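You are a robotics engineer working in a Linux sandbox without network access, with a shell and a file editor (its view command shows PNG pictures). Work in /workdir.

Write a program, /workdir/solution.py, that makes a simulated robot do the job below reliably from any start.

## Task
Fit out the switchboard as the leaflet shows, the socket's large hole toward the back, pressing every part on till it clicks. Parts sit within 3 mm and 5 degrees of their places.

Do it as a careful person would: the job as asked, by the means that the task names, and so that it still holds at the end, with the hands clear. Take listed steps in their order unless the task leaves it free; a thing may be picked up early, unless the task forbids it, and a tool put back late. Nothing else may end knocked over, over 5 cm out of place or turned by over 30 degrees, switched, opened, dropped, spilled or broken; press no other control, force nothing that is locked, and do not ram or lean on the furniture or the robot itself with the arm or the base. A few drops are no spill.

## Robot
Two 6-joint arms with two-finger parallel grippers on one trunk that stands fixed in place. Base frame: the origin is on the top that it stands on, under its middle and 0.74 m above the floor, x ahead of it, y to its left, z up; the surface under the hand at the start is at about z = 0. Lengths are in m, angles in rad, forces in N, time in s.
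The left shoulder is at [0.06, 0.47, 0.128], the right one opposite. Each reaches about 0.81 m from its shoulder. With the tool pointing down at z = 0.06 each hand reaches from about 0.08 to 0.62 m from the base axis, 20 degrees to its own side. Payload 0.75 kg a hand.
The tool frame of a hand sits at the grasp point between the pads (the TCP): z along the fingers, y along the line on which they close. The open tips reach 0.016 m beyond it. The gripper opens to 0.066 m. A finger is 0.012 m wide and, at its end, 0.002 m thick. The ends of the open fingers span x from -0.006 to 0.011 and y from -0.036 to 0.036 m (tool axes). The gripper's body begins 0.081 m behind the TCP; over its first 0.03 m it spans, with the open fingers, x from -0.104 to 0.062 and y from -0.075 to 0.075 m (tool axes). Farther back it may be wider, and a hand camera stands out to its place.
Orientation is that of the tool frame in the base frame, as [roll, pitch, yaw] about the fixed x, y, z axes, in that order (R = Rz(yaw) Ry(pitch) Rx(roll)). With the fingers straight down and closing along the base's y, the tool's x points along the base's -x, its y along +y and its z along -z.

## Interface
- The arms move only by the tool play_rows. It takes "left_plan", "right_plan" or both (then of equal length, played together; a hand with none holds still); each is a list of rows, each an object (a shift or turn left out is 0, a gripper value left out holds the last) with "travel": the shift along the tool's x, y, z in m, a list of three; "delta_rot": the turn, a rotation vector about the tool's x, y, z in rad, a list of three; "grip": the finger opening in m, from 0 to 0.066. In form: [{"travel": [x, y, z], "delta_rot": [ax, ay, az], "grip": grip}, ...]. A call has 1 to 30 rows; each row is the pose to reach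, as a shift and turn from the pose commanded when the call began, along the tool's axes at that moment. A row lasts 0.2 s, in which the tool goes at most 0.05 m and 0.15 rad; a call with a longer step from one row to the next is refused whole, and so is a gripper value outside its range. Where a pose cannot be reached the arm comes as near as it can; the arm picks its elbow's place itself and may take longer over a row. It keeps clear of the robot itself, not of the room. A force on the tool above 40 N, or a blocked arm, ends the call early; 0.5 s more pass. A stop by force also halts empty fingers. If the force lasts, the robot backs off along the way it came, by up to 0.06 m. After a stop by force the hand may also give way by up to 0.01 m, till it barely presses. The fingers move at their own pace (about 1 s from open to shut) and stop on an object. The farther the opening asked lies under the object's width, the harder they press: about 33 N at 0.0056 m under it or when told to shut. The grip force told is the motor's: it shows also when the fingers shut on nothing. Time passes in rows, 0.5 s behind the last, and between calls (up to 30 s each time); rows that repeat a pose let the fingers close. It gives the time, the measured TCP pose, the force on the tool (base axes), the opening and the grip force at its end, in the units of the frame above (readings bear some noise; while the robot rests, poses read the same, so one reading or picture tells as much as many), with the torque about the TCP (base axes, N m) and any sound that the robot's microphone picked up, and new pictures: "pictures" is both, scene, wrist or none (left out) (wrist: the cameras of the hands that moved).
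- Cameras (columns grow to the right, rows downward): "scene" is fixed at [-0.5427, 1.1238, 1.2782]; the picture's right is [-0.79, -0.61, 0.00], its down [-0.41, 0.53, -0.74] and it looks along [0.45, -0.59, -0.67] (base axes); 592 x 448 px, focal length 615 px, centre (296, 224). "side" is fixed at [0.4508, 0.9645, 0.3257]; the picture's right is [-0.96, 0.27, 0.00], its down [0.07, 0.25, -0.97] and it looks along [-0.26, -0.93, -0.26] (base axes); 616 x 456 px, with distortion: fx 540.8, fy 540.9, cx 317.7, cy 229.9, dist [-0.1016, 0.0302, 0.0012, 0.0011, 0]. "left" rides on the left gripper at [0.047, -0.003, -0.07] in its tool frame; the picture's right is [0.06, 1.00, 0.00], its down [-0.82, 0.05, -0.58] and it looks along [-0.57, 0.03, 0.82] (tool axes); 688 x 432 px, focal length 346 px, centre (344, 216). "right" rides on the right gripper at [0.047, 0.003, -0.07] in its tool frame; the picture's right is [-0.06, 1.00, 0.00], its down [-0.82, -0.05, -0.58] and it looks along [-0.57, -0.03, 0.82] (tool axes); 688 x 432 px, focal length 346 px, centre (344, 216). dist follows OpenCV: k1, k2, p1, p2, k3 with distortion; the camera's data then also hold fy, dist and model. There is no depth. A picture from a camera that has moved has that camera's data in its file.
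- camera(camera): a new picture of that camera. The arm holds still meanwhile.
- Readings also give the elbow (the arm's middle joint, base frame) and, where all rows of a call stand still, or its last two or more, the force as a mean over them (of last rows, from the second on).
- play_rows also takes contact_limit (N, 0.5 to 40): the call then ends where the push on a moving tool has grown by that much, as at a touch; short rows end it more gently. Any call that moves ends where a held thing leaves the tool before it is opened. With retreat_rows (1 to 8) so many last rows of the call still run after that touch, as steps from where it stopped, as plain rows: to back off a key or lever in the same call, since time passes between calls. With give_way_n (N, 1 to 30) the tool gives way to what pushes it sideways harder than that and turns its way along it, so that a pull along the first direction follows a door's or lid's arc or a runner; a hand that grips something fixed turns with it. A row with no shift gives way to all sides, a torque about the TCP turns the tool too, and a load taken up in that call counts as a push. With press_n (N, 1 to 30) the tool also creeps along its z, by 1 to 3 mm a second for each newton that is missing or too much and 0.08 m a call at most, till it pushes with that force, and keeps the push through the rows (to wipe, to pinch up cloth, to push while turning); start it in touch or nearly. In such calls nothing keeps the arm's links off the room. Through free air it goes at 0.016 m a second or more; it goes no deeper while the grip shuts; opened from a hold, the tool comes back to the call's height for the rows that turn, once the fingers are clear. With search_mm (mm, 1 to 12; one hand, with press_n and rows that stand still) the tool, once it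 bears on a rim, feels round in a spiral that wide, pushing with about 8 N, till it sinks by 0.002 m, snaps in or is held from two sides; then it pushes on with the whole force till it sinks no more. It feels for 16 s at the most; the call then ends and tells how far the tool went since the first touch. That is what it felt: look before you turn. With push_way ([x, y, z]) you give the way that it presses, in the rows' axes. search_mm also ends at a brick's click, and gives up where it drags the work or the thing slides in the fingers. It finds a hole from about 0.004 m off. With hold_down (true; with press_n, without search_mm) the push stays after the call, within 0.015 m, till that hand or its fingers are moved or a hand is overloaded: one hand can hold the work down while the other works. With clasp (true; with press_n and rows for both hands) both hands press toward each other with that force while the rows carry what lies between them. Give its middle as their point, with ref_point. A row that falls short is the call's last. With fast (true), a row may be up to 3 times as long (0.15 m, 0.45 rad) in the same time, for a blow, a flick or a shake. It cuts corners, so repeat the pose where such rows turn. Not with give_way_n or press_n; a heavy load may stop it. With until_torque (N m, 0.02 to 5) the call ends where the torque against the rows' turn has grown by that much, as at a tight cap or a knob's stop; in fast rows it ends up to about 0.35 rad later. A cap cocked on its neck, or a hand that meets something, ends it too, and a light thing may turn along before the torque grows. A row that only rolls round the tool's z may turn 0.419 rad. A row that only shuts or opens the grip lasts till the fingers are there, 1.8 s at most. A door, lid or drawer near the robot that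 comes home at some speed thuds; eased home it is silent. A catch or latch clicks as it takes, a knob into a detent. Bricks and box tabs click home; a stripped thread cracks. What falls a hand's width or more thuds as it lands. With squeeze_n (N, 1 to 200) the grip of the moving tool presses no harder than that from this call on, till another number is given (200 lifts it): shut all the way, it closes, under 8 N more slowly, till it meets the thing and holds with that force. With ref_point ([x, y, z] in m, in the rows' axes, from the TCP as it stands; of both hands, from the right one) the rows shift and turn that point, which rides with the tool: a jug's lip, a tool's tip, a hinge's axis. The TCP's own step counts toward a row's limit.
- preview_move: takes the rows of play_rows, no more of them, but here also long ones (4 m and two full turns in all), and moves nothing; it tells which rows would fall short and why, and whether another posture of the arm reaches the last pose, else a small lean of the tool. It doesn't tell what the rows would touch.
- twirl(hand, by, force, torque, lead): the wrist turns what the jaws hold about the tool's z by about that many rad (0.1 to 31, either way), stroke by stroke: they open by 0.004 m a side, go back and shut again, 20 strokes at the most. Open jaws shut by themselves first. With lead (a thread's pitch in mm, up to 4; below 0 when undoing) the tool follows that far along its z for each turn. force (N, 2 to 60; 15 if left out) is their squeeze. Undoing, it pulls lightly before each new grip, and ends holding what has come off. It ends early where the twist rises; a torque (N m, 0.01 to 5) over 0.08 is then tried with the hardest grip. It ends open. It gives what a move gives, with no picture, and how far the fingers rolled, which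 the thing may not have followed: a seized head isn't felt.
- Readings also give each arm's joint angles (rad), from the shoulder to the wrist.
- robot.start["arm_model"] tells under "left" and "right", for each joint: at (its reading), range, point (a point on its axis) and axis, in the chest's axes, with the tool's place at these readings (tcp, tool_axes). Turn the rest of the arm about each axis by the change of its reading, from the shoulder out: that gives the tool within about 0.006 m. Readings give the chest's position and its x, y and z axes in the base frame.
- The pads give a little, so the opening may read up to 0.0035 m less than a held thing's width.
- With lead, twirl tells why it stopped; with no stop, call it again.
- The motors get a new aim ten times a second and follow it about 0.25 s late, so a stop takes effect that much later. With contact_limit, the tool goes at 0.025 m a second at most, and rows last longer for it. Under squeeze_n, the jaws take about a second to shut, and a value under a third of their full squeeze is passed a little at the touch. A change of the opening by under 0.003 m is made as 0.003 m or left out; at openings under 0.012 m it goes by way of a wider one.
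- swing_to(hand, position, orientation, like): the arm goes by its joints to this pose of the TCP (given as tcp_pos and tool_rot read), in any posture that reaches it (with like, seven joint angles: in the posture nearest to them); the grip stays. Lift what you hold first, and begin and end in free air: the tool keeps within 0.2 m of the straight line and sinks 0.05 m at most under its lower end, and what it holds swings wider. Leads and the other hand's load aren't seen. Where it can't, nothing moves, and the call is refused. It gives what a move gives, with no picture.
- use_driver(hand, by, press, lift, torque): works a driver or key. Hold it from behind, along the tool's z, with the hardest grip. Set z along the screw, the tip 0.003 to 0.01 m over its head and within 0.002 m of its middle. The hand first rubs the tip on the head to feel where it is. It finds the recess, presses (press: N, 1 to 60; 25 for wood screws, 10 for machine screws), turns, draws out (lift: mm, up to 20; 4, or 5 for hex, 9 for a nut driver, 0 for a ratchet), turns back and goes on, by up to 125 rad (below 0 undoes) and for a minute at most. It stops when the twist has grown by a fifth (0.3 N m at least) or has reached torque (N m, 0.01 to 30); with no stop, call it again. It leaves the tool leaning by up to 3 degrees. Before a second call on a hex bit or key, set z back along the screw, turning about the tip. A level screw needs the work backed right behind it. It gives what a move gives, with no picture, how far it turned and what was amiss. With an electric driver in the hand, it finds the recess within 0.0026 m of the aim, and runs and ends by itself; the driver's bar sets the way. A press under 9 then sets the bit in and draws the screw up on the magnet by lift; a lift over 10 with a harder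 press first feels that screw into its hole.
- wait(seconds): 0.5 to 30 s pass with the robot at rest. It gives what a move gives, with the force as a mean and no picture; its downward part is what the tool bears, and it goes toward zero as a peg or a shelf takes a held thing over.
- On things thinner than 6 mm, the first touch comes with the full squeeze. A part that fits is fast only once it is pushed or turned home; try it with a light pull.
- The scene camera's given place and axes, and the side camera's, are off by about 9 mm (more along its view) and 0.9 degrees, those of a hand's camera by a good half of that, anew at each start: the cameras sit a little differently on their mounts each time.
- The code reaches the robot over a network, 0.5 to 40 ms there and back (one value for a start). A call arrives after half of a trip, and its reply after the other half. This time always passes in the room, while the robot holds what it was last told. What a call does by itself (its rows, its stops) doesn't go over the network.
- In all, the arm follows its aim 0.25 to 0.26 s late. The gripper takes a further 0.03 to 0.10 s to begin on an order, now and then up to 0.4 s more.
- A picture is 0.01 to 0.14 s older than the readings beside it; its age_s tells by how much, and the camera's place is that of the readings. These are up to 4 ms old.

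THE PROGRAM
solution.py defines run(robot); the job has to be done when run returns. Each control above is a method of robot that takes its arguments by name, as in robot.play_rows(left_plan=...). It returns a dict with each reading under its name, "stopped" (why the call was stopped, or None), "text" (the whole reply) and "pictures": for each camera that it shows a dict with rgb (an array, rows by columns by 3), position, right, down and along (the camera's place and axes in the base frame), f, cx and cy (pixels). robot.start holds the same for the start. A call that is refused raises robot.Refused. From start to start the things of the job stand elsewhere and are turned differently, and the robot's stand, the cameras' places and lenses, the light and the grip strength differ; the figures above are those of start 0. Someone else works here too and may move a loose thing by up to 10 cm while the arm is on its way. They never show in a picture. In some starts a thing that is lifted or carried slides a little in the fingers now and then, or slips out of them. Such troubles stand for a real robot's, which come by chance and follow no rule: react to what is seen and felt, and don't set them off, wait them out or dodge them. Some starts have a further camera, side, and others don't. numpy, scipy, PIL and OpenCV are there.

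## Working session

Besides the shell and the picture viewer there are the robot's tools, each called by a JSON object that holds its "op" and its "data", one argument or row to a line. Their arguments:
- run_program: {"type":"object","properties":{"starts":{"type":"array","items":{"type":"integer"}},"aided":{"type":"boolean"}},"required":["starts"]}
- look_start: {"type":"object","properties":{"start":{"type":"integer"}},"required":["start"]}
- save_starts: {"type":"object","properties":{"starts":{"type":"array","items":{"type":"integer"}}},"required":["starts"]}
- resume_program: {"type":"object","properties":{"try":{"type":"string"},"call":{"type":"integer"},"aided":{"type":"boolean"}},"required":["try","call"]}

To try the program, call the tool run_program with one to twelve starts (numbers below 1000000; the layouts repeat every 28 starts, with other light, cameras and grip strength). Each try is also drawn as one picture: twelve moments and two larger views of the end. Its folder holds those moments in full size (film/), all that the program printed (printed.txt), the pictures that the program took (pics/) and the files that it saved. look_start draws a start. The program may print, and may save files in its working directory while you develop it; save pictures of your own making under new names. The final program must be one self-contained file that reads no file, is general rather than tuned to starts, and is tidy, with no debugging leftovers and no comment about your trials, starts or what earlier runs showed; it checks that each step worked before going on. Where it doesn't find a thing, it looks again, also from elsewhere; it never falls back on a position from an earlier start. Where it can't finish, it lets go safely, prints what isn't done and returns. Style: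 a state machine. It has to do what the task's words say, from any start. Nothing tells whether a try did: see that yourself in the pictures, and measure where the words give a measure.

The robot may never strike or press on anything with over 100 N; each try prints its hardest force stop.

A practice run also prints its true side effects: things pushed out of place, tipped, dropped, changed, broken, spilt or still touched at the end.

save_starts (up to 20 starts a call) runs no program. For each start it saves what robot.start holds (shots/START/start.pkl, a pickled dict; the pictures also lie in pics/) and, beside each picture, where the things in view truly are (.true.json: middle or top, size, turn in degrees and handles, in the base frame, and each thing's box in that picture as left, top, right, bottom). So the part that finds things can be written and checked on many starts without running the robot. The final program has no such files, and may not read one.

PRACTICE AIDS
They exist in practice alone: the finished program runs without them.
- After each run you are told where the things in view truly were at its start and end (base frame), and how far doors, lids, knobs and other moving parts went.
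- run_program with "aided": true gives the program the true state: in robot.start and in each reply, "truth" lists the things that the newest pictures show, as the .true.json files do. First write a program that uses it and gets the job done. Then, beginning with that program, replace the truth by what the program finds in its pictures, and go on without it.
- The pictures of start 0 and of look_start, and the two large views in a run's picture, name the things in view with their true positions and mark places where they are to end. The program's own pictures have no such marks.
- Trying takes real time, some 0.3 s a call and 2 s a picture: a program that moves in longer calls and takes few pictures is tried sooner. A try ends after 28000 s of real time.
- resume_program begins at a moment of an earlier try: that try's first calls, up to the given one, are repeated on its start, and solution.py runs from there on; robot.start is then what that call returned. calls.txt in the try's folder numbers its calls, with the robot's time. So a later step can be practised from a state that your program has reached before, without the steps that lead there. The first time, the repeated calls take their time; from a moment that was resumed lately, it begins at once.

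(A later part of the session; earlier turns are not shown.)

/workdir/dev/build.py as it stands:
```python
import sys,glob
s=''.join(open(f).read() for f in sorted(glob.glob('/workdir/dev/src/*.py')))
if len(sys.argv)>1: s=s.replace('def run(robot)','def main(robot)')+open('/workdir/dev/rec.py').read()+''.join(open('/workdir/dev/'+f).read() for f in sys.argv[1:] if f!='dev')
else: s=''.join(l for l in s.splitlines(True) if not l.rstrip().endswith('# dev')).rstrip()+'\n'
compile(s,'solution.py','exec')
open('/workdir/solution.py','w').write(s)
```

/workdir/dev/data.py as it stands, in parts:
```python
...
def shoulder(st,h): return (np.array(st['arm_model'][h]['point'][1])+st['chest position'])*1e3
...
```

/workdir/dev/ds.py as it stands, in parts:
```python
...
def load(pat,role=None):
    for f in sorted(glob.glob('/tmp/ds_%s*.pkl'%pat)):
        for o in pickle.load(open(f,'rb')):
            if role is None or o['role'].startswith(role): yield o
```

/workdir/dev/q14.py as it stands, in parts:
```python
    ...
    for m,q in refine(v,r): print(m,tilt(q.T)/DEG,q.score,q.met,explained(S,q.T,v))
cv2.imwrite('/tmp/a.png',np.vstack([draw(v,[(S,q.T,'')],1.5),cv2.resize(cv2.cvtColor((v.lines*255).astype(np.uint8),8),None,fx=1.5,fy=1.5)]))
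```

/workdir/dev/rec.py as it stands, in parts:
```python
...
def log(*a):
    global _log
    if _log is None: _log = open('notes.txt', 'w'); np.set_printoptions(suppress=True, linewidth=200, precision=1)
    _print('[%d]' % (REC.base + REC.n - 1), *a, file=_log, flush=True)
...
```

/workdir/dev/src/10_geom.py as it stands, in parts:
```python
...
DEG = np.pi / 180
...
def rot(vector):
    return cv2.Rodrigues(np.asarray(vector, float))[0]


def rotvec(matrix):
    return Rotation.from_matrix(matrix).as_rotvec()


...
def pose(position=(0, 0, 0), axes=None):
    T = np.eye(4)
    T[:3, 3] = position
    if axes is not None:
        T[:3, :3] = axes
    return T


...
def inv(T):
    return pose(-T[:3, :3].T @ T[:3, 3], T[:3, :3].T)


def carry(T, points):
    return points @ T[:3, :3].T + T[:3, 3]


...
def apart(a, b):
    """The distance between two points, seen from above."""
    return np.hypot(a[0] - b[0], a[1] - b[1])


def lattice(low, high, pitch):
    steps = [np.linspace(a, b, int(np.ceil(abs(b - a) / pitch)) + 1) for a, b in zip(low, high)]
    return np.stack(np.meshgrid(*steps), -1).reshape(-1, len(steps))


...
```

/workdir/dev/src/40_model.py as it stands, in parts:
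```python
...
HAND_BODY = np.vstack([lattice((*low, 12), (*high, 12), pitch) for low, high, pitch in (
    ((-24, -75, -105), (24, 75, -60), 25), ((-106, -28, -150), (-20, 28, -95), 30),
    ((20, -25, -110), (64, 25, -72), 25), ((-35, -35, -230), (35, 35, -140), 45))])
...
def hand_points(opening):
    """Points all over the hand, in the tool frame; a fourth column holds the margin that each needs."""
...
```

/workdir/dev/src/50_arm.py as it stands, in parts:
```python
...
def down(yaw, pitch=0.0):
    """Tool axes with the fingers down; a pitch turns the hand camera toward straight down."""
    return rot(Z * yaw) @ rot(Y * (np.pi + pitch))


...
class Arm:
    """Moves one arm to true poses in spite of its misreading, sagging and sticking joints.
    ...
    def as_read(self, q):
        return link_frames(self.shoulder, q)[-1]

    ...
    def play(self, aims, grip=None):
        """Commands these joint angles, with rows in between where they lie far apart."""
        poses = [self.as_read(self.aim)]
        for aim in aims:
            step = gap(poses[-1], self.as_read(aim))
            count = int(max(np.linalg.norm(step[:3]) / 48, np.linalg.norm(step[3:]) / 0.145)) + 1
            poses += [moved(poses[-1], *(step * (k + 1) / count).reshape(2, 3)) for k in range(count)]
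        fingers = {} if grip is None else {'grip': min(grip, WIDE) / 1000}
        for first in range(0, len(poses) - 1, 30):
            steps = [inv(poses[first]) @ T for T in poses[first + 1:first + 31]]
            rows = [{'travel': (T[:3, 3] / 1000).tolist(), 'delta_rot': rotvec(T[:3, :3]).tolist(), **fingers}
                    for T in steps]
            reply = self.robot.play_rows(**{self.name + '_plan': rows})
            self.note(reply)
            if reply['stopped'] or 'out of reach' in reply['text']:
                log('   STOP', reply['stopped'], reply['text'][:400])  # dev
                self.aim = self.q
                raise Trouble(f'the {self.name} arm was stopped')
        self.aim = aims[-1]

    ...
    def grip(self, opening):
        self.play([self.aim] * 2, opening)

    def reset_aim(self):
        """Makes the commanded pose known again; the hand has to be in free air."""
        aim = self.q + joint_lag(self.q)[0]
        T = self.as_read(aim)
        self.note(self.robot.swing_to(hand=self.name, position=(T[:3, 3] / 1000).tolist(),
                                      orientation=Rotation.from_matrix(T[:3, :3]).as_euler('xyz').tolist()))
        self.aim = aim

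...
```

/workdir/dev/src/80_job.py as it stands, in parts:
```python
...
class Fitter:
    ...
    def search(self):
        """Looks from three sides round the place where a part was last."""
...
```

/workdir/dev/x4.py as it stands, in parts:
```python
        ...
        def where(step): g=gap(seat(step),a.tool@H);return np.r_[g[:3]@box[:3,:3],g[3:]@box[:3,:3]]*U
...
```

{"op": "run_program", "data": {
  "starts": [0,1],
  "aided": true
}}

```text
start 0: the program ran to its end; ended at 6 s after 255 calls; force stops 0; side effects: none; picture: runs/020_start0/film.png
truly, at the start (base frame, m): switchboard box middle [0.293, 0.007, 0.019], turned -90.0 degrees; red main switch middle [0.253, 0.331, 0.02], turned -90.0 degrees; black fuse base middle [0.253, -0.239, 0.019], turned -90.0 degrees; orange neon indicator middle [0.253, 0.203, 0.02], turned -90.0 degrees; white switch module middle [0.253, -0.137, 0.02], turned -90.0 degrees; grey fan regulator middle [0.253, -0.302, 0.024], turned -90.0 degrees; three pin socket module middle [0.253, 0.267, 0.019], turned -90.0 degrees; white switch module middle [0.237, 0.373, 0.017], turned -96.0 degrees; white switch module middle [0.348, 0.155, 0.02], turned -90.0 degrees; white switch module middle [0.401, -0.154, 0.013], turned -9.0 degrees; green bell push middle [0.253, -0.188, 0.021], turned -90.0 degrees; china fuse carrier middle [0.351, 0.249, 0.014], turned 9.0 degrees; black regulator knob middle [0.167, -0.383, 0.008], turned 27.0 degrees; gold cover frame middle [0.373, 0.411, 0.009], turned -114.0 degrees; gold cover frame middle [0.38, -0.354, 0.009], turned -94.0 degrees; switchboard leaflet middle [0.534, 0.043, 0.133], turned -89.0 degrees
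truly, at the end (base frame, m): switchboard box middle [0.293, 0.007, 0.019], turned -90.0 degrees; red main switch middle [0.253, 0.331, 0.02], turned -90.0 degrees; black fuse base middle [0.253, -0.239, 0.019], turned -90.0 degrees; orange neon indicator middle [0.253, 0.203, 0.02], turned -90.0 degrees; white switch module middle [0.253, -0.137, 0.02], turned -90.0 degrees; grey fan regulator middle [0.253, -0.302, 0.024], turned -90.0 degrees; three pin socket module middle [0.253, 0.267, 0.019], turned -90.0 degrees; white switch module middle [0.237, 0.373, 0.017], turned -96.0 degrees; white switch module middle [0.348, 0.155, 0.02], turned -90.0 degrees; white switch module middle [0.401, -0.154, 0.013], turned -9.0 degrees; green bell push middle [0.253, -0.188, 0.021], turned -90.0 degrees; china fuse carrier middle [0.351, 0.249, 0.014], turned 9.0 degrees; black regulator knob middle [0.167, -0.383, 0.008], turned 27.0 degrees; gold cover frame middle [0.373, 0.411, 0.009], turned -114.0 degrees; gold cover frame middle [0.38, -0.354, 0.009], turned -94.0 degrees; switchboard leaflet middle [0.534, 0.043, 0.133], turned -89.0 degrees

start 1: the program ran to its end; ended at 5 s after 244 calls; force stops 0; side effects: none; picture: runs/020_start1/film.png
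truly, at the start (base frame, m): switchboard box middle [0.293, 0.013, 0.019], turned -92.0 degrees; red main switch middle [0.219, 0.362, 0.014], turned 178.0 degrees; black fuse base middle [0.246, -0.232, 0.019], turned -92.0 degrees; orange neon indicator middle [0.259, 0.21, 0.02], turned -92.0 degrees; white switch module middle [0.249, -0.13, 0.02], turned -92.0 degrees; grey fan regulator middle [0.168, -0.305, 0.018], turned 132.0 degrees; three pin socket module middle [0.261, 0.274, 0.019], turned -92.0 degrees; white switch module middle [0.321, 0.416, 0.015], turned 88.0 degrees; white switch module middle [0.234, 0.422, 0.013], turned 82.0 degrees; white switch module middle [0.401, -0.136, 0.011], turned -3.0 degrees; green bell push middle [0.248, -0.181, 0.021], turned -92.0 degrees; china fuse carrier middle [0.257, 0.16, 0.017], turned -92.0 degrees; black regulator knob middle [0.204, -0.379, 0.012], turned 151.0 degrees; gold cover frame middle [0.358, 0.301, 0.011], turned -92.0 degrees; gold cover frame middle [0.375, -0.369, 0.008], turned -112.0 degrees; right module board middle [0.296, -0.247, 0.003], turned -92.0 degrees
truly, at the end (base frame, m): switchboard box middle [0.293, 0.013, 0.019], turned -92.0 degrees; red main switch middle [0.219, 0.362, 0.014], turned 178.0 degrees; black fuse base middle [0.246, -0.232, 0.019], turned -92.0 degrees; orange neon indicator middle [0.259, 0.21, 0.02], turned -92.0 degrees; white switch module middle [0.249, -0.13, 0.02], turned -92.0 degrees; grey fan regulator middle [0.168, -0.305, 0.018], turned 132.0 degrees; three pin socket module middle [0.261, 0.274, 0.019], turned -92.0 degrees; white switch module middle [0.321, 0.416, 0.015], turned 88.0 degrees; white switch module middle [0.234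, 0.422, 0.013], turned 82.0 degrees; white switch module middle [0.401, -0.136, 0.011], turned -3.0 degrees; green bell push middle [0.248, -0.181, 0.021], turned -92.0 degrees; china fuse carrier middle [0.257, 0.16, 0.017], turned -92.0 degrees; black regulator knob middle [0.204, -0.379, 0.012], turned 151.0 degrees; gold cover frame middle [0.358, 0.301, 0.011], turned -92.0 degrees; gold cover frame middle [0.375, -0.369, 0.008], turned -112.0 degrees; right module board middle [0.296, -0.247, 0.003], turned -92.0 degrees
```

```bash
cd /workdir/dev; cat > t3.py <<'E'
from data import *
import re
sh,out=pickle.load(open('/workdir/runs/020_start0/prev.pkl','rb'))
for Ts,g,t in out[:6]: print(g,Ts[0][2,3].round(),t[:700],'\n')
E
python3 t3.py
```

```text
45 38.0 right hand would fall short: row 26, 27, 28, 29 (row 26: the arm would meet the robot's body; short by 0.006 m and 0.0 rad; no clear posture reaches the last pose from here) 

66 17.0 right hand would fall short: row 15, 16, 17, 18, 19, 20, 21, 22, 23, 24, 25, 26, 27, 28, 29 (row 15: the arm would meet the robot's body; short by 0.005 m and 0.0 rad; no clear posture reaches the last pose from here) 

56 80.0 right hand would fall short: row 23, 24, 25, 26, 27, 28, 29 (row 23: the arm would meet the robot's body; short by 0.008 m and 0.0 rad; no clear posture reaches the last pose from here) 

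66 126.0 every row is in reach 

66 32.0 right hand would fall short: row 19, 20, 21, 22, 23, 24, 25, 26, 27, 28, 29 (row 19: the arm would meet the robot's body; short by 0.005 m and 0.0 rad; no clear posture reaches the last pose from here) 

66 27.0 right hand would fall short: row 1, 2, 3, 4, 5, 6, 7, 8, 9, 10, 11, 12, 13, 14, 15, 16, 17, 18, 19, 20, 21, 22, 23, 24, 25, 26, 27, 28, 29 (row 1: joint 6 at its end (1 is at the shoulder); short by 0.071 m and 0.401 rad; no clear posture reaches the last pose from here) 
```

```bash
cd /workdir/dev; cat > t3.py <<'E'
from data import *
import re
D=[]
for s in (0,1):
  sh,out=pickle.load(open('/workdir/runs/020_start%d/prev.pkl'%s,'rb'))
  for Ts,g,t in out:
    m=re.search(r'\(row (\d+): ([^;]*)',t)
    if not m: D.append((Ts[-1],g,0,sh));continue
    k=int(m[1])-1
    if k==0: continue
    D.append((Ts[k-1],g,int('body' in m[2]),sh))
pickle.dump(D,open('/tmp/self.pkl','wb'))
print(len(D),sum(d[2] for d in D))
im=np.full((700,1400,3),255,np.uint8)
for T,g,b,sh in D:
    P=carry(T,hand_points(int(g))[:,:3]);r=np.hypot(*(P-sh)[:,:2].T)
    for a,z in zip(r,P[:,2]):
        cv2.circle(im,(int(a*3),int(690-z*2)),1,(0,0,0),-1)
    cv2.circle(im,(int(700+apart(T[:,3],sh)*3),int(690-T[2,3]*2)),3,(0,0,255) if b else (0,160,0),-1)
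im[:,700]=0
for v in range(0,240,20):
    for o in (0,700): cv2.putText(im,str(v),(o+v*3,698),0,.35,(255,0,0)); cv2.line(im,(o+v*3,0),(o+v*3,690),(230,200,200))
for v in range(0,340,20): cv2.putText(im,str(v),(2,690-2*v),0,.35,(255,0,0))
cv2.imwrite('/tmp/a.png',im)
E
python3 t3.py
```

```text
444 322
```

View /tmp/a.png

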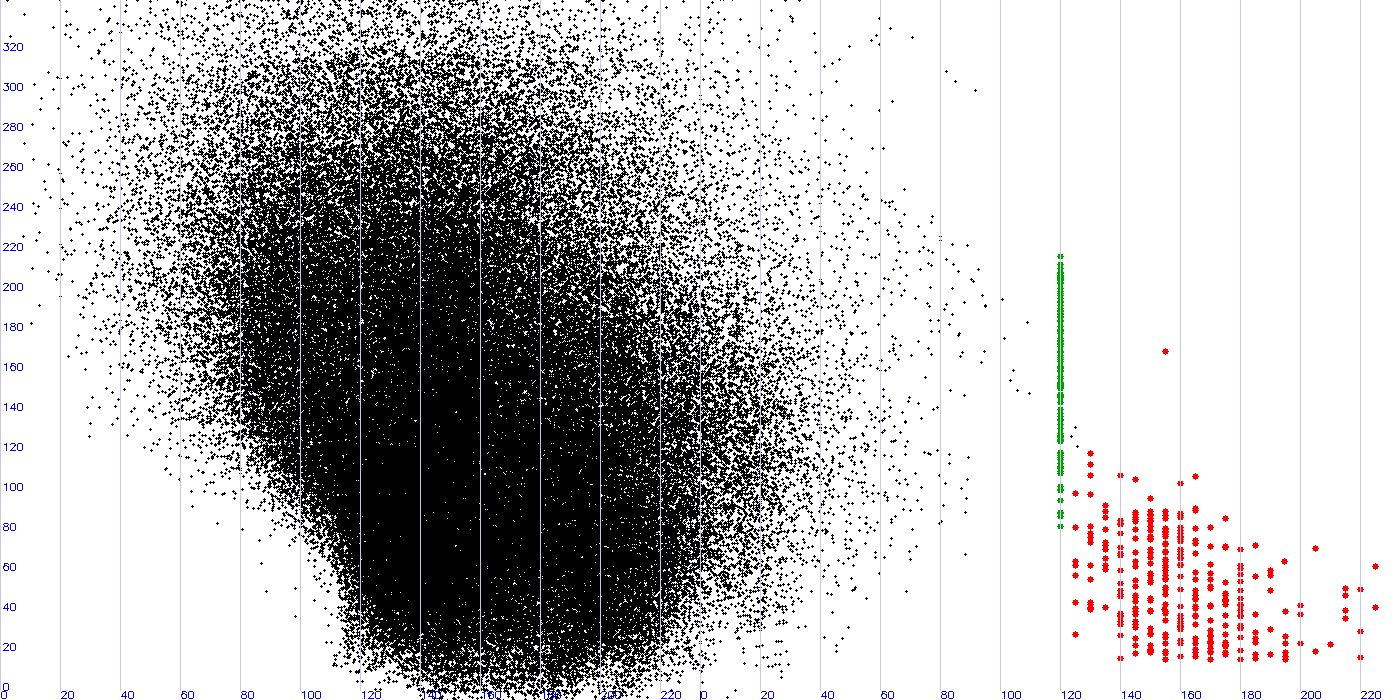

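```bash
cd /workdir/dev; cat > t4.py <<'E'
from data import *
D=pickle.load(open('/tmp/self.pkl','rb'))
im=np.full((700,1400,3),255,np.uint8)
for T,g,b,sh in D:
    P=carry(T,hand_points(int(g))[:,:3])-sh*(1,1,0)
    for x,y,z in P:
        if z<40: cv2.circle(im,(int(100+x*2.5),int(550-y*2.5)),1,(0,0,0),-1)
        elif z<80: cv2.circle(im,(int(800+x*2.5),int(550-y*2.5)),1,(0,0,0),-1)
for o in (100,800):
    for r in (100,120,140): cv2.circle(im,(o,550),int(r*2.5),(255,150,150))
cv2.imwrite('/tmp/a.png',im)
from scipy.optimize import minimize
B=[d for d in D if d[2]]
def dist(p,d,kind):
    T,g,b,sh=d;P=carry(T,hand_points(int(g))[:,:3])-sh*(1,1,0)
    r=np.hypot(P[:,0],P[:,1])
    if kind==0: return np.hypot(np.maximum(r-p[0],0),np.maximum(P[:,2]-p[1],0)).min()
    if kind==1: return np.linalg.norm(np.maximum(abs(P)-(p[0],p[0],p[1]),0),axis=1).min()
for kind in (0,1):
  for R in (70,85,100,110):
    for H in (20,40,60,80):
        v=np.array([dist((R,H),d,kind) for d in B]);print(kind,R,H,np.percentile(v,[2,10,50,90,98]).round(1))
E
python3 t4.py
```

```text
0 70 20 [45.3 52.  66.1 79.8 89.2]
0 70 40 [40.2 46.4 56.2 67.7 74.9]
0 70 60 [32.3 37.  48.1 57.  63.8]
0 70 80 [19.1 27.1 39.4 49.8 56.6]
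0 85 20 [30.6 38.5 54.4 69.5 79.5]
0 85 40 [26.3 32.6 43.5 56.2 65.5]
0 85 60 [20.  25.6 35.1 45.  52.2]
0 85 80 [10.7 15.4 27.5 36.5 42.3]
0 100 20 [15.8 25.3 42.5 59.5 72.8]
0 100 40 [13.4 18.5 31.6 45.7 56.3]
0 100 60 [ 7.9 13.4 21.9 33.1 42.5]
0 100 80 [ 0.   4.5 14.9 23.9 30.1]
0 110 20 [ 6.5 17.3 35.2 54.3 68.3]
0 110 40 [ 4.8  9.1 23.6 38.5 51. ]
0 110 60 [ 0.   5.1 13.9 25.5 36.7]
0 110 80 [ 0.   0.   6.7 15.3 23.4]
1 70 20 [29.6 39.1 57.2 75.2 84. ]
1 70 40 [24.3 31.  47.  63.1 68.8]
1 70 60 [18.2 25.1 37.9 50.1 57.7]
1 70 80 [ 9.7 17.7 29.  41.5 47.7]
1 85 20 [14.3 24.7 45.5 65.6 77.9]
1 85 40 [ 7.6 15.7 34.5 51.4 61.7]
1 85 60 [ 1.7  9.5 25.7 39.4 46.5]
1 85 80 [ 0.   2.7 16.5 28.3 35.5]
1 100 20 [ 2.5 14.  34.  55.5 70.4]
1 100 40 [ 0.   3.1 22.8 41.3 53. ]
1 100 60 [ 0.   0.  13.2 27.7 38.1]
1 100 80 [ 0.   0.   5.8 16.8 23.8]
1 110 20 [ 0.   6.2 28.5 51.1 66.9]
1 110 40 [ 0.   0.  15.6 35.  48.9]
1 110 60 [ 0.   0.   5.4 20.9 32.1]
1 110 80 [ 0.   0.   0.   8.8 16.8]
```

View /tmp/a.png

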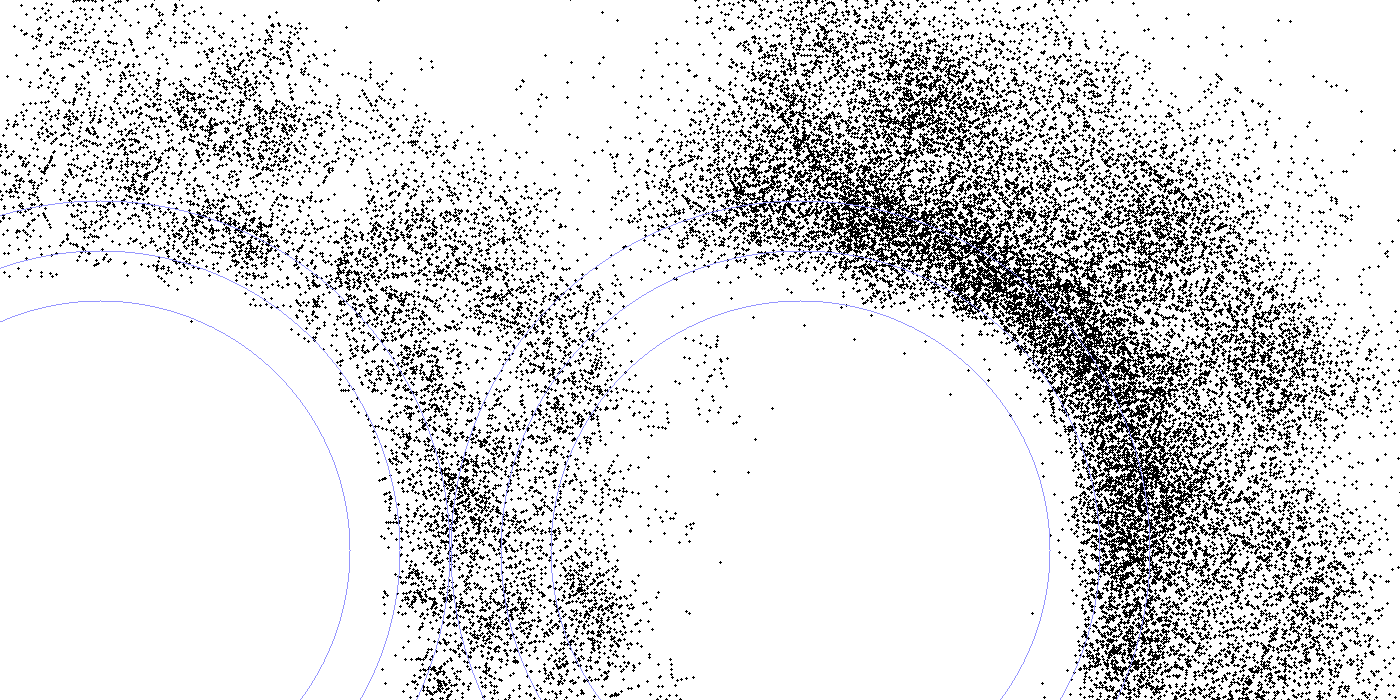

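```bash
cd /workdir/dev; cat > t4.py <<'E'
from data import *
D=pickle.load(open('/tmp/self.pkl','rb'))
B=[d for d in D if d[2]]
Ts=np.array([d[0] for d in B]);G=np.array([d[1] for d in B]);Ts[:,:2,3]-=B[0][3][:2]
U=lattice((0,0,0),(1,1,1),.2)
def pts(p):
    a,b,c,d,k=p[:5]
    lo=np.stack([np.full(len(G),-a),-(c+k*(G-66)/2),np.full(len(G),-60)],1);hi=np.stack([np.full(len(G),b),(c+k*(G-66)/2),np.full(len(G),d)],1)
    L=lo[:,None]+U*(hi-lo)[:,None]
    return np.concatenate([L,np.repeat(HAND_BODY[None,:,:3],len(G),0)],1)
def dist(p,n):
    L=pts(p);P=np.einsum('nij,nkj->nki',Ts[:,:3,:3],L)+Ts[:,None,:3,3]
    if n: 
        a=np.arange(n)*2*np.pi/n;r=(P[...,:2]@np.array([np.cos(a),np.sin(a)])).max(-1)
    else: r=np.hypot(P[...,0],P[...,1])
    R,H,s=p[5:8]
    return np.maximum(r-R+s*np.maximum(P[...,2],0),P[...,2]-H).min(1)-2.5
for n in (0,8):
    f=least_squares(dist,[20,20,50,17,.5,110,90,0],args=(n,),loss='soft_l1',f_scale=2,x_scale=[5,5,5,5,.2,5,5,.05])
    print(n,f.x.round(2),np.percentile(f.fun,[2,10,25,50,75,90,98]).round(1))
E
python3 t4.py
```

```text
0 [19.54 25.81 56.09  2.62  0.47 83.26 91.4  -0.24] [-13.1  -7.5  -4.5  -0.    3.7   7.   12. ]
8 [25.25 23.8  58.27 -2.9   0.42 87.64 92.29 -0.13] [-12.4  -7.3  -3.8  -0.1   3.5   7.8  13. ]
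```

```bash
cd /workdir/dev; cat > x6.py <<'E'
import re
def main(robot):
    arm=Arm(robot,'right');out=[]
    arm.reset_aim()
    T0=arm.as_read(arm.aim)
    def edge(b,z,yaw,pitch,roll,g):
        R=rot(Z*b*DEG)@rot(Y*pitch*DEG)@rot(X*roll*DEG)@down(yaw*DEG);rs=np.arange(235,89,-5.)
        for fine in (0,1):
            Ts=[pose((arm.shoulder[0]+r*np.cos(b*DEG),arm.shoulder[1]+r*np.sin(b*DEG),z),R) for r in rs]
            rows=[{'travel':((inv(T0)@T)[:3,3]/1000).tolist(),'delta_rot':rotvec((inv(T0)@T)[:3,:3]).tolist(),'grip':g/1000} for T in Ts]
            t=robot.preview_move(right_plan=rows)['text'];m=re.search(r'\(row (\d+): ([^;]*)',t)
            if not m: return 0
            if 'body' not in m[2]: return -1
            r=rs[int(m[1])-1]
            if not fine: rs=np.r_[235,np.arange(r+14,r-14,-1)]
        out.append((b,z,yaw,pitch,roll,g,r,Ts[int(m[1])-1]))
        return int(r)
    for g in (66,30): log('g',g,[edge(22,30,y,0,0,g) for y in (0,45,90)])
    log('bearing',[edge(b,30,0,0,0,66) for b in range(-15,91,7)])
    for y in (0,90,170): log('z yaw',y,[edge(0,z,y,0,0,66) for z in range(10,131,12)])
    log('yaw',[edge(0,30,y,0,0,66) for y in range(-165,166,15)])
    for y in (0,90,170):
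        for z in (25,70): log('pitch yaw',y,z,[edge(0,z,y,p,0,66) for p in range(-20,61,10)])
    pickle.dump((arm.shoulder,out),open('prev.pkl','wb'))
E
python3 build.py x6.py; python3 - <<'E'
import json,glob,numpy as np
for s in range(28):
    T={}
    for f in glob.glob('/workdir/shots/%d/pics/*.true.json'%s):
        j=json.load(open(f))
        for t in (j if isinstance(j,list) else j.get('things',j)):
            T[(t['name'],tuple(t.get('centre',t.get('middle'))))]=t
    o=[]
    for (n,c),t in T.items():
        r=np.hypot(c[0]-.06,abs(c[1])-.47)*1e3
        if r<175: o.append('%s r%.0f (%.0f,%.0f) t%s'%(n.split()[-1],r,c[0]*1e3,c[1]*1e3,t.get('tilt')))
    if o: print(s,o)
E
```

```text
0 ['knob r138 (167,-383) t0']
1 ['knob r170 (204,-379) t22']
3 ['module r155 (205,414) t12', 'knob r160 (209,-413) t0']
4 ['knob r123 (115,-360) t0']
6 ['knob r139 (184,-408) t0']
7 ['knob r132 (128,-357) t0']
8 ['regulator r134 (122,-351) t0']
9 ['knob r130 (156,-382) t18']
10 ['regulator r144 (191,-411) t0']
11 ['regulator r144 (134,-347) t0']
12 ['regulator r145 (198,-424) t8']
13 ['knob r159 (137,-331) t0']
14 ['knob r140 (187,-410) t0']
15 ['regulator r143 (174,-384) t0', 'module r170 (222,417) t105']
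16 ['knob r130 (171,-403) t0']
17 ['knob r135 (126,-352) t0']
18 ['regulator r158 (185,-374) t0', 'carrier r162 (203,393) t90']
20 ['knob r153 (166,-359) t0']
21 ['regulator r137 (181,-405) t0', 'module r160 (203,399) t105']
23 ['switch r174 (199,365) t84', 'knob r138 (163,-378) t0']
24 ['knob r131 (164,-390) t0']
26 ['module r156 (206,414) t84']
27 ['knob r133 (168,-392) t0']
```

{"op": "run_program", "data": {
  "starts": [0],
  "aided": true
}}

```text
start 0: the program ran to its end; ended at 6 s after 258 calls; force stops 0; side effects: none; picture: runs/021_start0/film.png
truly, at the start (base frame, m): switchboard box middle [0.293, 0.007, 0.019], turned -90.0 degrees; red main switch middle [0.253, 0.331, 0.02], turned -90.0 degrees; black fuse base middle [0.253, -0.239, 0.019], turned -90.0 degrees; orange neon indicator middle [0.253, 0.203, 0.02], turned -90.0 degrees; white switch module middle [0.253, -0.137, 0.02], turned -90.0 degrees; grey fan regulator middle [0.253, -0.302, 0.024], turned -90.0 degrees; three pin socket module middle [0.253, 0.267, 0.019], turned -90.0 degrees; white switch module middle [0.237, 0.373, 0.017], turned -96.0 degrees; white switch module middle [0.348, 0.155, 0.02], turned -90.0 degrees; white switch module middle [0.401, -0.154, 0.013], turned -9.0 degrees; green bell push middle [0.253, -0.188, 0.021], turned -90.0 degrees; china fuse carrier middle [0.351, 0.249, 0.014], turned 9.0 degrees; black regulator knob middle [0.167, -0.383, 0.008], turned 27.0 degrees; gold cover frame middle [0.373, 0.411, 0.009], turned -114.0 degrees; gold cover frame middle [0.38, -0.354, 0.009], turned -94.0 degrees; switchboard leaflet middle [0.534, 0.043, 0.133], turned -89.0 degrees
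truly, at the end (base frame, m): switchboard box middle [0.293, 0.007, 0.019], turned -90.0 degrees; red main switch middle [0.253, 0.331, 0.02], turned -90.0 degrees; black fuse base middle [0.253, -0.239, 0.019], turned -90.0 degrees; orange neon indicator middle [0.253, 0.203, 0.02], turned -90.0 degrees; white switch module middle [0.253, -0.137, 0.02], turned -90.0 degrees; grey fan regulator middle [0.253, -0.302, 0.024], turned -90.0 degrees; three pin socket module middle [0.253, 0.267, 0.019], turned -90.0 degrees; white switch module middle [0.237, 0.373, 0.017], turned -96.0 degrees; white switch module middle [0.348, 0.155, 0.02], turned -90.0 degrees; white switch module middle [0.401, -0.154, 0.013], turned -9.0 degrees; green bell push middle [0.253, -0.188, 0.021], turned -90.0 degrees; china fuse carrier middle [0.351, 0.249, 0.014], turned 9.0 degrees; black regulator knob middle [0.167, -0.383, 0.008], turned 27.0 degrees; gold cover frame middle [0.373, 0.411, 0.009], turned -114.0 degrees; gold cover frame middle [0.38, -0.354, 0.009], turned -94.0 degrees; switchboard leaflet middle [0.534, 0.043, 0.133], turned -89.0 degrees
```

```bash
cat /workdir/runs/021_start0/notes.txt
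```

```text
[1] g 66 [135, 173, 172]
[1] g 30 [135, 173, 172]
[1] bearing [136, 136, 134, 134, 135, 135, 132, 130, 134, 134, 135, 135, 133, 130, 132, 133]
[1] z yaw 0 [160, 134, 133, 127, 123, 122, 119, 117, 0, 0, 0]
[1] z yaw 90 [181, 168, 168, 165, 161, 155, 150, 144, 101, 96, 0]
[1] z yaw 170 [164, 153, 139, 136, 132, 127, 122, 118, 0, 0, 0]
[1] yaw [144, 158, 166, 168, 171, 168, 168, 171, 169, 161, 146, 134, 144, 158, 167, 168, 172, 168, 168, 171, 169, 160, 144]
[1] pitch yaw 0 25 [192, 167, 134, 125, 118, 117, 116, 115, 117]
[1] pitch yaw 0 70 [129, 125, 122, 120, 122, 124, 126, 126, 126]
[1] pitch yaw 90 25 [208, 193, 168, 159, 150, 144, 144, 141, 138]
[1] pitch yaw 90 70 [174, 164, 155, 150, 146, 145, 144, 140, 104]
[1] pitch yaw 170 25 [235, 183, 147, 131, 120, 119, 118, 118, 119]
[1] pitch yaw 170 70 [170, 149, 127, 123, 121, 123, 124, 125, 126]
```

```bash
cd /workdir/dev; cat > t4.py <<'E'
from data import *
D=pickle.load(open('/tmp/self.pkl','rb'))
B=[d for d in D if d[2]]
Ts=np.array([d[0] for d in B]);Ts[:,:2,3]-=B[0][3][:2]
L=hand_points(66)[:,:3]
def dist(p,n):
    P=np.einsum('nij,kj->nki',Ts[:,:3,:3],L)+Ts[:,None,:3,3]
    if n: 
        a=np.arange(n)*2*np.pi/n;r=(P[...,:2]@np.array([np.cos(a),np.sin(a)])).max(-1)
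    else: r=np.hypot(P[...,0],P[...,1])
    R,H=p
    return np.maximum(r-R,P[...,2]-H).min(1)-2.5
for n in (0,8):
    f=least_squares(dist,[110,90],args=(n,),loss='soft_l1',f_scale=2)
    print(n,f.x.round(2),np.percentile(f.fun,[2,10,25,50,75,90,98]).round(1))
E
python3 t4.py
python3 - <<'E'
s=open('x6.py').read()
a=s.index("    for g in (66,30)");b=s.index("    pickle.dump")
s=s[:a]+"""    for g in (50,36,20):
        arm.grip(g);T0=arm.as_read(arm.aim)
        log('g',g,arm.opening,[edge(0,30,y,0,0,g) for y in (0,30,45,90)])
"""+s[b:]
open('x6.py','w').write(s)
E
python3 build.py x6.py
```

```text
0 [108.41  87.37] [-11.2  -6.8  -3.4  -0.    3.3   5.4  10.2]
8 [108.1   79.88] [-10.5  -7.   -3.3  -0.    3.    5.2  12.4]
```

{"op": "run_program", "data": {
  "starts": [0],
  "aided": true
}}

```text
start 0: the program ran to its end; ended at 5 s after 28 calls; force stops 0; side effects: none; picture: runs/022_start0/film.png
truly, at the start (base frame, m): switchboard box middle [0.293, 0.007, 0.019], turned -90.0 degrees; red main switch middle [0.253, 0.331, 0.02], turned -90.0 degrees; black fuse base middle [0.253, -0.239, 0.019], turned -90.0 degrees; orange neon indicator middle [0.253, 0.203, 0.02], turned -90.0 degrees; white switch module middle [0.253, -0.137, 0.02], turned -90.0 degrees; grey fan regulator middle [0.253, -0.302, 0.024], turned -90.0 degrees; three pin socket module middle [0.253, 0.267, 0.019], turned -90.0 degrees; white switch module middle [0.237, 0.373, 0.017], turned -96.0 degrees; white switch module middle [0.348, 0.155, 0.02], turned -90.0 degrees; white switch module middle [0.401, -0.154, 0.013], turned -9.0 degrees; green bell push middle [0.253, -0.188, 0.021], turned -90.0 degrees; china fuse carrier middle [0.351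, 0.249, 0.014], turned 9.0 degrees; black regulator knob middle [0.167, -0.383, 0.008], turned 27.0 degrees; gold cover frame middle [0.373, 0.411, 0.009], turned -114.0 degrees; gold cover frame middle [0.38, -0.354, 0.009], turned -94.0 degrees; switchboard leaflet middle [0.534, 0.043, 0.133], turned -89.0 degrees
truly, at the end (base frame, m): switchboard box middle [0.293, 0.007, 0.019], turned -90.0 degrees; red main switch middle [0.253, 0.331, 0.02], turned -90.0 degrees; black fuse base middle [0.253, -0.239, 0.019], turned -90.0 degrees; orange neon indicator middle [0.253, 0.203, 0.02], turned -90.0 degrees; white switch module middle [0.253, -0.137, 0.02], turned -90.0 degrees; grey fan regulator middle [0.253, -0.302, 0.024], turned -90.0 degrees; three pin socket module middle [0.253, 0.267, 0.019], turned -90.0 degrees; white switch module middle [0.237, 0.373, 0.017], turned -96.0 degrees; white switch module middle [0.348, 0.155, 0.02], turned -90.0 degrees; white switch module middle [0.401, -0.154, 0.013], turned -9.0 degrees; green bell push middle [0.253, -0.188, 0.021], turned -90.0 degrees; china fuse carrier middle [0.351, 0.249, 0.014], turned 9.0 degrees; black regulator knob middle [0.167, -0.383, 0.008], turned 27.0 degrees; gold cover frame middle [0.373, 0.411, 0.009], turned -114.0 degrees; gold cover frame middle [0.38, -0.354, 0.009], turned -94.0 degrees; switchboard leaflet middle [0.534, 0.043, 0.133], turned -89.0 degrees
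```

```bash
cat /workdir/runs/022_start0/notes.txt
```

```text
[2] g 50 50.0 [136, 156, 161, 160]
[3] g 36 36.0 [136, 152, 156, 153]
[4] g 20 20.1 [136, 147, 148, 145]
```

```bash
cd /workdir/dev; cat > t4.py <<'E'
from data import *
D=pickle.load(open('/tmp/self.pkl','rb'))
B=[d for d in D if d[2]]
Ts=np.array([d[0] for d in B]);Ts[:,:2,3]-=B[0][3][:2]
H=hand_points(66);L=H[:,:3];w=(H[:,3]>=12)
def dist(p,n):
    P=np.einsum('nij,kj->nki',Ts[:,:3,:3],L)+Ts[:,None,:3,3]
    r=np.hypot(P[...,0],P[...,1])
    R,h,rho,k,kb=p
    d=np.hypot(np.maximum(r-R,0),P[...,2]-h)-rho-np.where(w,kb,k*H[:,3]*n)
    return d.min(1)-2.5
for n in (0,1):
    f=least_squares(dist,[65,42,46,0,0],args=(n,),loss='soft_l1',f_scale=2)
    print(n,f.x.round(2),np.percentile(f.fun,[2,10,25,50,75,90,98]).round(1))
E
python3 t4.py
```

```text
0 [68.56 60.18 45.91  0.   -9.4 ] [-11.5  -6.7  -3.3   0.2   3.1   5.3  10.5]
1 [68.69 60.58 46.1  -0.11 -9.67] [-11.7  -6.5  -3.3   0.2   3.2   5.5  10.4]
```

```bash
cd /workdir/dev; grep -E "TROUBLE|loose|close|plan|put down|== (INSPECT|VERIFY)|sheet" ../runs/019_start15/notes.txt | cut -c1-420 | head -70; cat p3.py
```

```text
[66]    sheet [395.  75.] -1.9999999999999996 0.4745307
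[66]    loose frame(309,-404 t5 0.68) frame(312,413 t2 0.60) regulator(173,-386 t0 0.89) socket(199,266 t11 0.72) bell(279,-309 t88 0.76) switch(218,414 t85 0.75) base(204,-243 t73 0.74) switch(200,-137 t7 0.77) main(173,331 t85 0.74) switch(295,152 t12 0.87) switch(298,-137 t0 0.60) switch(501,-130 t25 0.75) neon(200,201 t5 0.56) knob(113,-272 t12 0.62) carrier(200,149 t7 0.58)
[66] == INSPECT 0 main left t=0 wall=208
[68]    close main [173.2 331.   15.8] tilt 85 share 0.82 met 0.93 | true main [1.8 3.  1.2] t84 y19
[68]    plan cost 36.0 (here 3.0, direct inf)
[80]    put down [ 0.9 -1.1  0.2 -0.3 -0.5 -0.1] [-0.5  1.  10.2]
[84] == INSPECT 0 main left t=184 wall=286
[86]    close main [286.4 279.3  16.4] tilt 85 share 0.86 met 0.88 | true main [1.6 1.7 0.6] t84 y-121
[86]    plan cost 20.4 (here 2.7, direct inf)
[99]    put down [ 0.6 -1.8  1.6 -0.4 -0.3 -0.4] [ 0.7 -0.3  8.8]
[103] == INSPECT 0 main left t=226 wall=386
[106]    close main [ 96.5 113.6  12.3] tilt 0 share 0.60 met 0.95 | true main [2.5 4.4 1.7] t0 y149
[106]    plan cost 2.9 (here 0.5, direct 2.9)
[131] == VERIFY 0 main left t=267 wall=465
[133] == INSPECT 1 base left t=0 wall=467
[136]    close base [ 202.1 -239.2   17.8] tilt 0 share 0.83 met 0.89 | true base [0.9 0.2 1.2] t0 y-90
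[136]    plan cost 4.1 (here 0.6, direct 4.1)
[167] == VERIFY 1 base right t=320 wall=569
[169] == INSPECT 2 neon right t=0 wall=573
[173]    close neon [201.1 199.6  17.9] tilt 0 share 0.53 met 0.82 | true neon [1.9 3.4 2.1] t0 y-90
[173]    plan cost 3.3 (here 0.5, direct 3.3)
[197] == VERIFY 2 neon left t=366 wall=670
[199] == INSPECT 3 switch left t=0 wall=673
[203]    close switch [ 515.8 -133.3   16.3] tilt 8 share 0.75 met 0.48 | true switch [-217.8   -7.7    3.7] t0 y-90
[203] TROUBLE no grip on the switch leads to its place
[205] == INSPECT 3 switch right t=389 wall=703
[207]    close switch [ 532.1 -134.8   18.2] tilt 11 share 0.74 met 0.47 | true switch [-234.1   -6.2    1.8] t0 y-90
[207] TROUBLE no grip on the switch leads to its place
[209] == INSPECT 3 switch right t=399 wall=718
[211]    close switch [ 553.1 -135.8   18.2] tilt 8 share 0.83 met 0.58 | true switch [-255.1   -5.2    1.8] t0 y-90
[211] TROUBLE no grip on the switch leads to its place
[213] == INSPECT 3 switch right t=408 wall=735
[215]    close socket [ 556.1 -124.2   16.8] tilt 0 share 0.73 met 0.53 | true switch [-258.1  -16.8    3.2] t0 y-90
[215] TROUBLE from near by, that is the socket
[217] == INSPECT 3 switch right t=415 wall=745
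[220]    close switch [ 296.5 -142.    19.8] tilt 0 share 0.87 met 0.99 | true switch [1.5 1.  0.2] t0 y-90
[220]    plan cost 3.2 (here 0.4, direct 3.2)
[243] == VERIFY 3 switch right t=454 wall=808
[245] == INSPECT 4 regulator right t=0 wall=811
[248]    close regulator [ 173.7 -385.3   23.7] tilt 0 share 0.88 met 0.97 | true regulator [0.3 1.3 0.3] t0 y73
[250]    plan cost 9.2 (here 2.4, direct 9.2)
[262]    put down [ 1.1 -0.2 -0.2  0.3 -0.1 -0.1] [ 0.2 -0.4  7.4]
[266] == INSPECT 4 regulator right t=493 wall=875
[268]    close regulator [ 280.9 -215.1   23.4] tilt 0 share 0.92 met 0.98 | true regulator [1.1 1.1 0.6] t0 y-30
[270]    plan cost 2.9 (here 0.5, direct 2.9)
[297] == VERIFY 4 regulator right t=539 wall=958
[299] == INSPECT 5 socket right t=0 wall=961
[302]    close socket [ 557.7 -124.1   15.7] tilt 0 share 0.67 met 0.58 | true regulator [-276.7   86.1   25.3] t0 y90
[302] TROUBLE no grip on the socket leads to its place
[304] == INSPECT 5 socket right t=561 wall=992
[306]    close socket [ 558.1 -124.3   18.3] tilt 1 share 0.50 met 0.58 | true regulator [-277.1   86.3   22.7] t0 y90
[306] TROUBLE no grip on the socket leads to its place
[308] == INSPECT 5 socket right t=570 wall=1009
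[310]    close socket [ 558.2 -124.    16. ] tilt 0 share 0.71 met 0.58 | true regulator [-277.2   86.    25. ] t0 y90
[310] TROUBLE no grip on the socket leads to its place
[312] == INSPECT 5 socket right t=580 wall=1025
[314]    close socket [ 555.8 -123.5   20.1] tilt 7 share 0.62 met 0.56 | true regulator [-274.8   85.5   20.9] t0 y90
[314] TROUBLE no grip on the socket leads to its place
[316] == INSPECT 5 socket right t=590 wall=1044
[318]    close socket [ 557.  -122.9   18.3] tilt 5 share 0.76 met 0.57 | true regulator [-276.    84.9   22.7] t0 y90
[318] TROUBLE no grip on the socket leads to its place
[320] == INSPECT 5 socket right t=599 wall=1060
[322]    close socket [ 555.8 -122.9   17.8] tilt 5 share 0.76 met 0.56 | true regulator [-274.8   84.9   23.2] t0 y90
[322] TROUBLE no grip on the socket leads to its place
[324] == INSPECT 5 socket right t=609 wall=1077
[326]    close socket [ 556.9 -123.6   17. ] tilt 7 share 0.63 met 0.56 | true regulator [-275.9   85.6   24. ] t0 y90
[326] TROUBLE no grip on the socket leads to its place
[328] == INSPECT 5 socket right t=619 wall=1093
[330]    close socket [ 556.  -123.7   16. ] tilt 0 share 0.62 met 0.57 | true regulator [-275.    85.7   25. ] t0 y90
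[330] TROUBLE no grip on the socket leads to its place
from p1 import *
class A(Arm):
    def __init__(s,name): s.name=name;s.side=1 if name=='left' else -1;s.shoulder=np.array([60,470.*s.side,128]);s.errors=USUAL_ERRORS
ARMS=[A('left'),A('right')]
def world(l,rng):
    b=Bench([a.shoulder for a in ARMS]);ts=TR[l];t=[t for t in ts if t['name']=='switchboard box'][0]
    b.box=pose(np.array(t['centre'])*1e3+(0,0,19),rot(Z*t['yaw']*DEG));b.sheet=b.box@pose((0,140,-38),rot(Z*np.pi/2))@SHEET_LEAN
    b.ground[0]=1;b.ground[1]=0;L=carry(inv(b.box),MAP*1.)
    on=(abs(abs(L[...,0])-261)<135)&(abs(L[...,1]-10)<85);b.ground[0][on]=0;b.ground[1][on]=1
    for t in ts:
        if t['name'] in NAMES:
            k,T=tpose(t);b.loose.append(Sighting(k,T,1,1))
            d=b.loose[-1].middle[0]+28-b.sheet[0,3]
            if d>0 and abs(T[1,3])<230: b.sheet[0,3]+=d
    return b
if __name__=='__main__':
  for l in map(int,sys.argv[1:]) if len(sys.argv)>1 else sorted(TR):
    b=world(l,None);out=[];t0=time.time()
    for step,(kind,seat) in enumerate(LEAFLET):
        c=sorted([p for p in b.loose if p.kind==kind],key=lambda p:-p.T[1,3])
        if not c: out.append(kind+':absent');b.done.append(step);continue
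        rest=sorted([s for s in range(step,14) if LEAFLET[s][0]==kind],key=lambda s:tuple(LEAFLET[s][1][:2,3]))
        part=c[min(rest.index(step),len(c)-1)];txt=''
        try:
          for n in range(5):
            P=Planner(b,ARMS,part,step,[]);arm,g=P.first_grip();T,seated=P.destination(arm,g)
            cl=lambda T:P.obstacles.clearance(T@g.T,hand_points(g.width+6));ln=lambda T:np.arccos(-(T@g.T)[2,2])/DEG
            if n or not seated or g.seating>1 or cl(part.T)<2 or min(arm.room_at(T@g.T),arm.room_at(part.T@g.T))<.1: txt+=' %s%s(%.0f c%.0f>%.0f%s)'%(arm.name[0],'!' if g.cost else '',ln(part.T),cl(part.T),ln(T),'' if seated else ' @%d,%d t%.0f'%(T[0,3],T[1,3],tilt(T)/DEG))
            if seated: break
            part.T=T
        except Trouble as e: txt+=' FAIL '+str(e)[:12]
        if txt: out.append(f'{step}{kind[:4]}'+txt)
        b.loose.remove(part);b.done.append(step)
    print(l,'%.0fs'%(time.time()-t0),' | '.join(out),flush=True)
```

```bash
cd /workdir/dev; cat ../runs/019_start*/notes.txt | grep "  close" | awk '{for(i=1;i<=NF;i++){if($i=="share")s=$(i+1); if($i=="met")m=$(i+1)}; print m,s,$3}' | sort -n | head -42 | tr '\n' ';'; echo; grep -B9 -A1 "do not get down" ../runs/019_start4/notes.txt | grep -v "==" | cut -c1-200 | head -40
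```

```text
0.47 0.74 switch;0.48 0.75 switch;0.49 0.74 socket;0.53 0.47 socket;0.53 0.73 socket;0.56 0.62 socket;0.56 0.63 socket;0.56 0.67 socket;0.56 0.76 socket;0.57 0.52 socket;0.57 0.61 socket;0.57 0.62 socket;0.57 0.66 socket;0.57 0.68 socket;0.57 0.76 socket;0.57 0.77 socket;0.58 0.50 socket;0.58 0.59 socket;0.58 0.67 socket;0.58 0.68 socket;0.58 0.70 socket;0.58 0.70 socket;0.58 0.71 socket;0.58 0.83 switch;0.66 0.79 carrier;0.71 0.49 neon;0.72 0.88 switch;0.74 0.66 frame;0.74 0.89 base;0.75 0.75 switch;0.76 0.81 switch;0.77 0.54 neon;0.77 0.60 switch;0.77 0.65 frame;0.77 0.69 switch;0.77 0.82 base;0.77 0.83 switch;0.78 0.91 knob;0.79 0.75 carrier;0.80 0.50 neon;0.80 0.80 carrier;0.80 0.82 switch;
[654]    seated [ 0.  -0.  -0.5 -0.7  0.1 -0. ] 0.96 | true knob [-3.2  1.  -0.2] t0 y164
[657]    examine carrier t12 3485 0.55; carrier t0 5451 0.47; carrier t73 20270 0.58; carrier t85 42992 0.88;
[657]    close carrier [350.4 251.3   5.3] tilt 85 share 0.76 met 0.88 | true carrier [-2.4  0.7  8.7] t90 y23
[657]    plan cost 20.6 (here 3.6, direct inf)
[659]    second look [ 1.3  1.8 -1.4  3.1 -7.2  0.1] 0.70
[665]    at grasp [ 3.1 -4.2  9.4  0.1 -0.9 -1.7] 48.0
[665] TROUBLE the fingers do not get down beside the carrier
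[669]    examine carrier t9 3201 0.54; carrier t19 4718 0.68; carrier t0 5608 0.46; carrier t68 15498 0.59; carrier t85 42346 0.86; carrier t85 38063 0.91;
[669]    close carrier [350.9 250.9   5.5] tilt 85 share 0.76 met 0.86 | true carrier [-2.9  1.1  8.5] t90 y24
[669]    plan cost 21.2 (here 4.8, direct inf)
[672]    second look [-0.9  0.4 -0.7 -1.1  2.2 -0.1] 0.89
[678]    at grasp [ 5.  -2.6  8.7  0.4 -1.5 -1.4] 48.0
[678] TROUBLE the fingers do not get down beside the carrier
[683]    examine carrier t31 5020 0.72; carrier t69 15303 0.57; carrier t89 39108 0.79;
[683]    close carrier [351.2 250.2  11.5] tilt 89 share 0.75 met 0.79 | true carrier [-3.2  1.8  2.5] t90 y24
[683]    plan cost 25.6 (here 7.6, direct inf)
[685]    second look [-0.4  2.2 -1.2 -0.6 -3.9  0.2] 0.79
[691]    at grasp [ 3.5 -2.4  4.5 -1.  -1.   1. ] 48.0
[691] TROUBLE the fingers do not get down beside the carrier
[695]    examine carrier t9 4736 0.52; carrier t71 14872 0.54; carrier t77 18086 0.52; carrier t85 32490 0.66;
[695]    close carrier [355.9 248.    5.2] tilt 85 share 0.79 met 0.66 | true carrier [-3.9  2.   8.8] t90 y24
[695]    plan cost 26.3 (here 10.0, direct inf)
[698]    second look [-1.6  1.4 -0.9 -1.1  2.2 -0.2] 0.89
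[704]    at grasp [ 4.8 -2.2  9.6  0.3 -1.3 -1.4] 48.0
[704] TROUBLE the fingers do not get down beside the carrier
```

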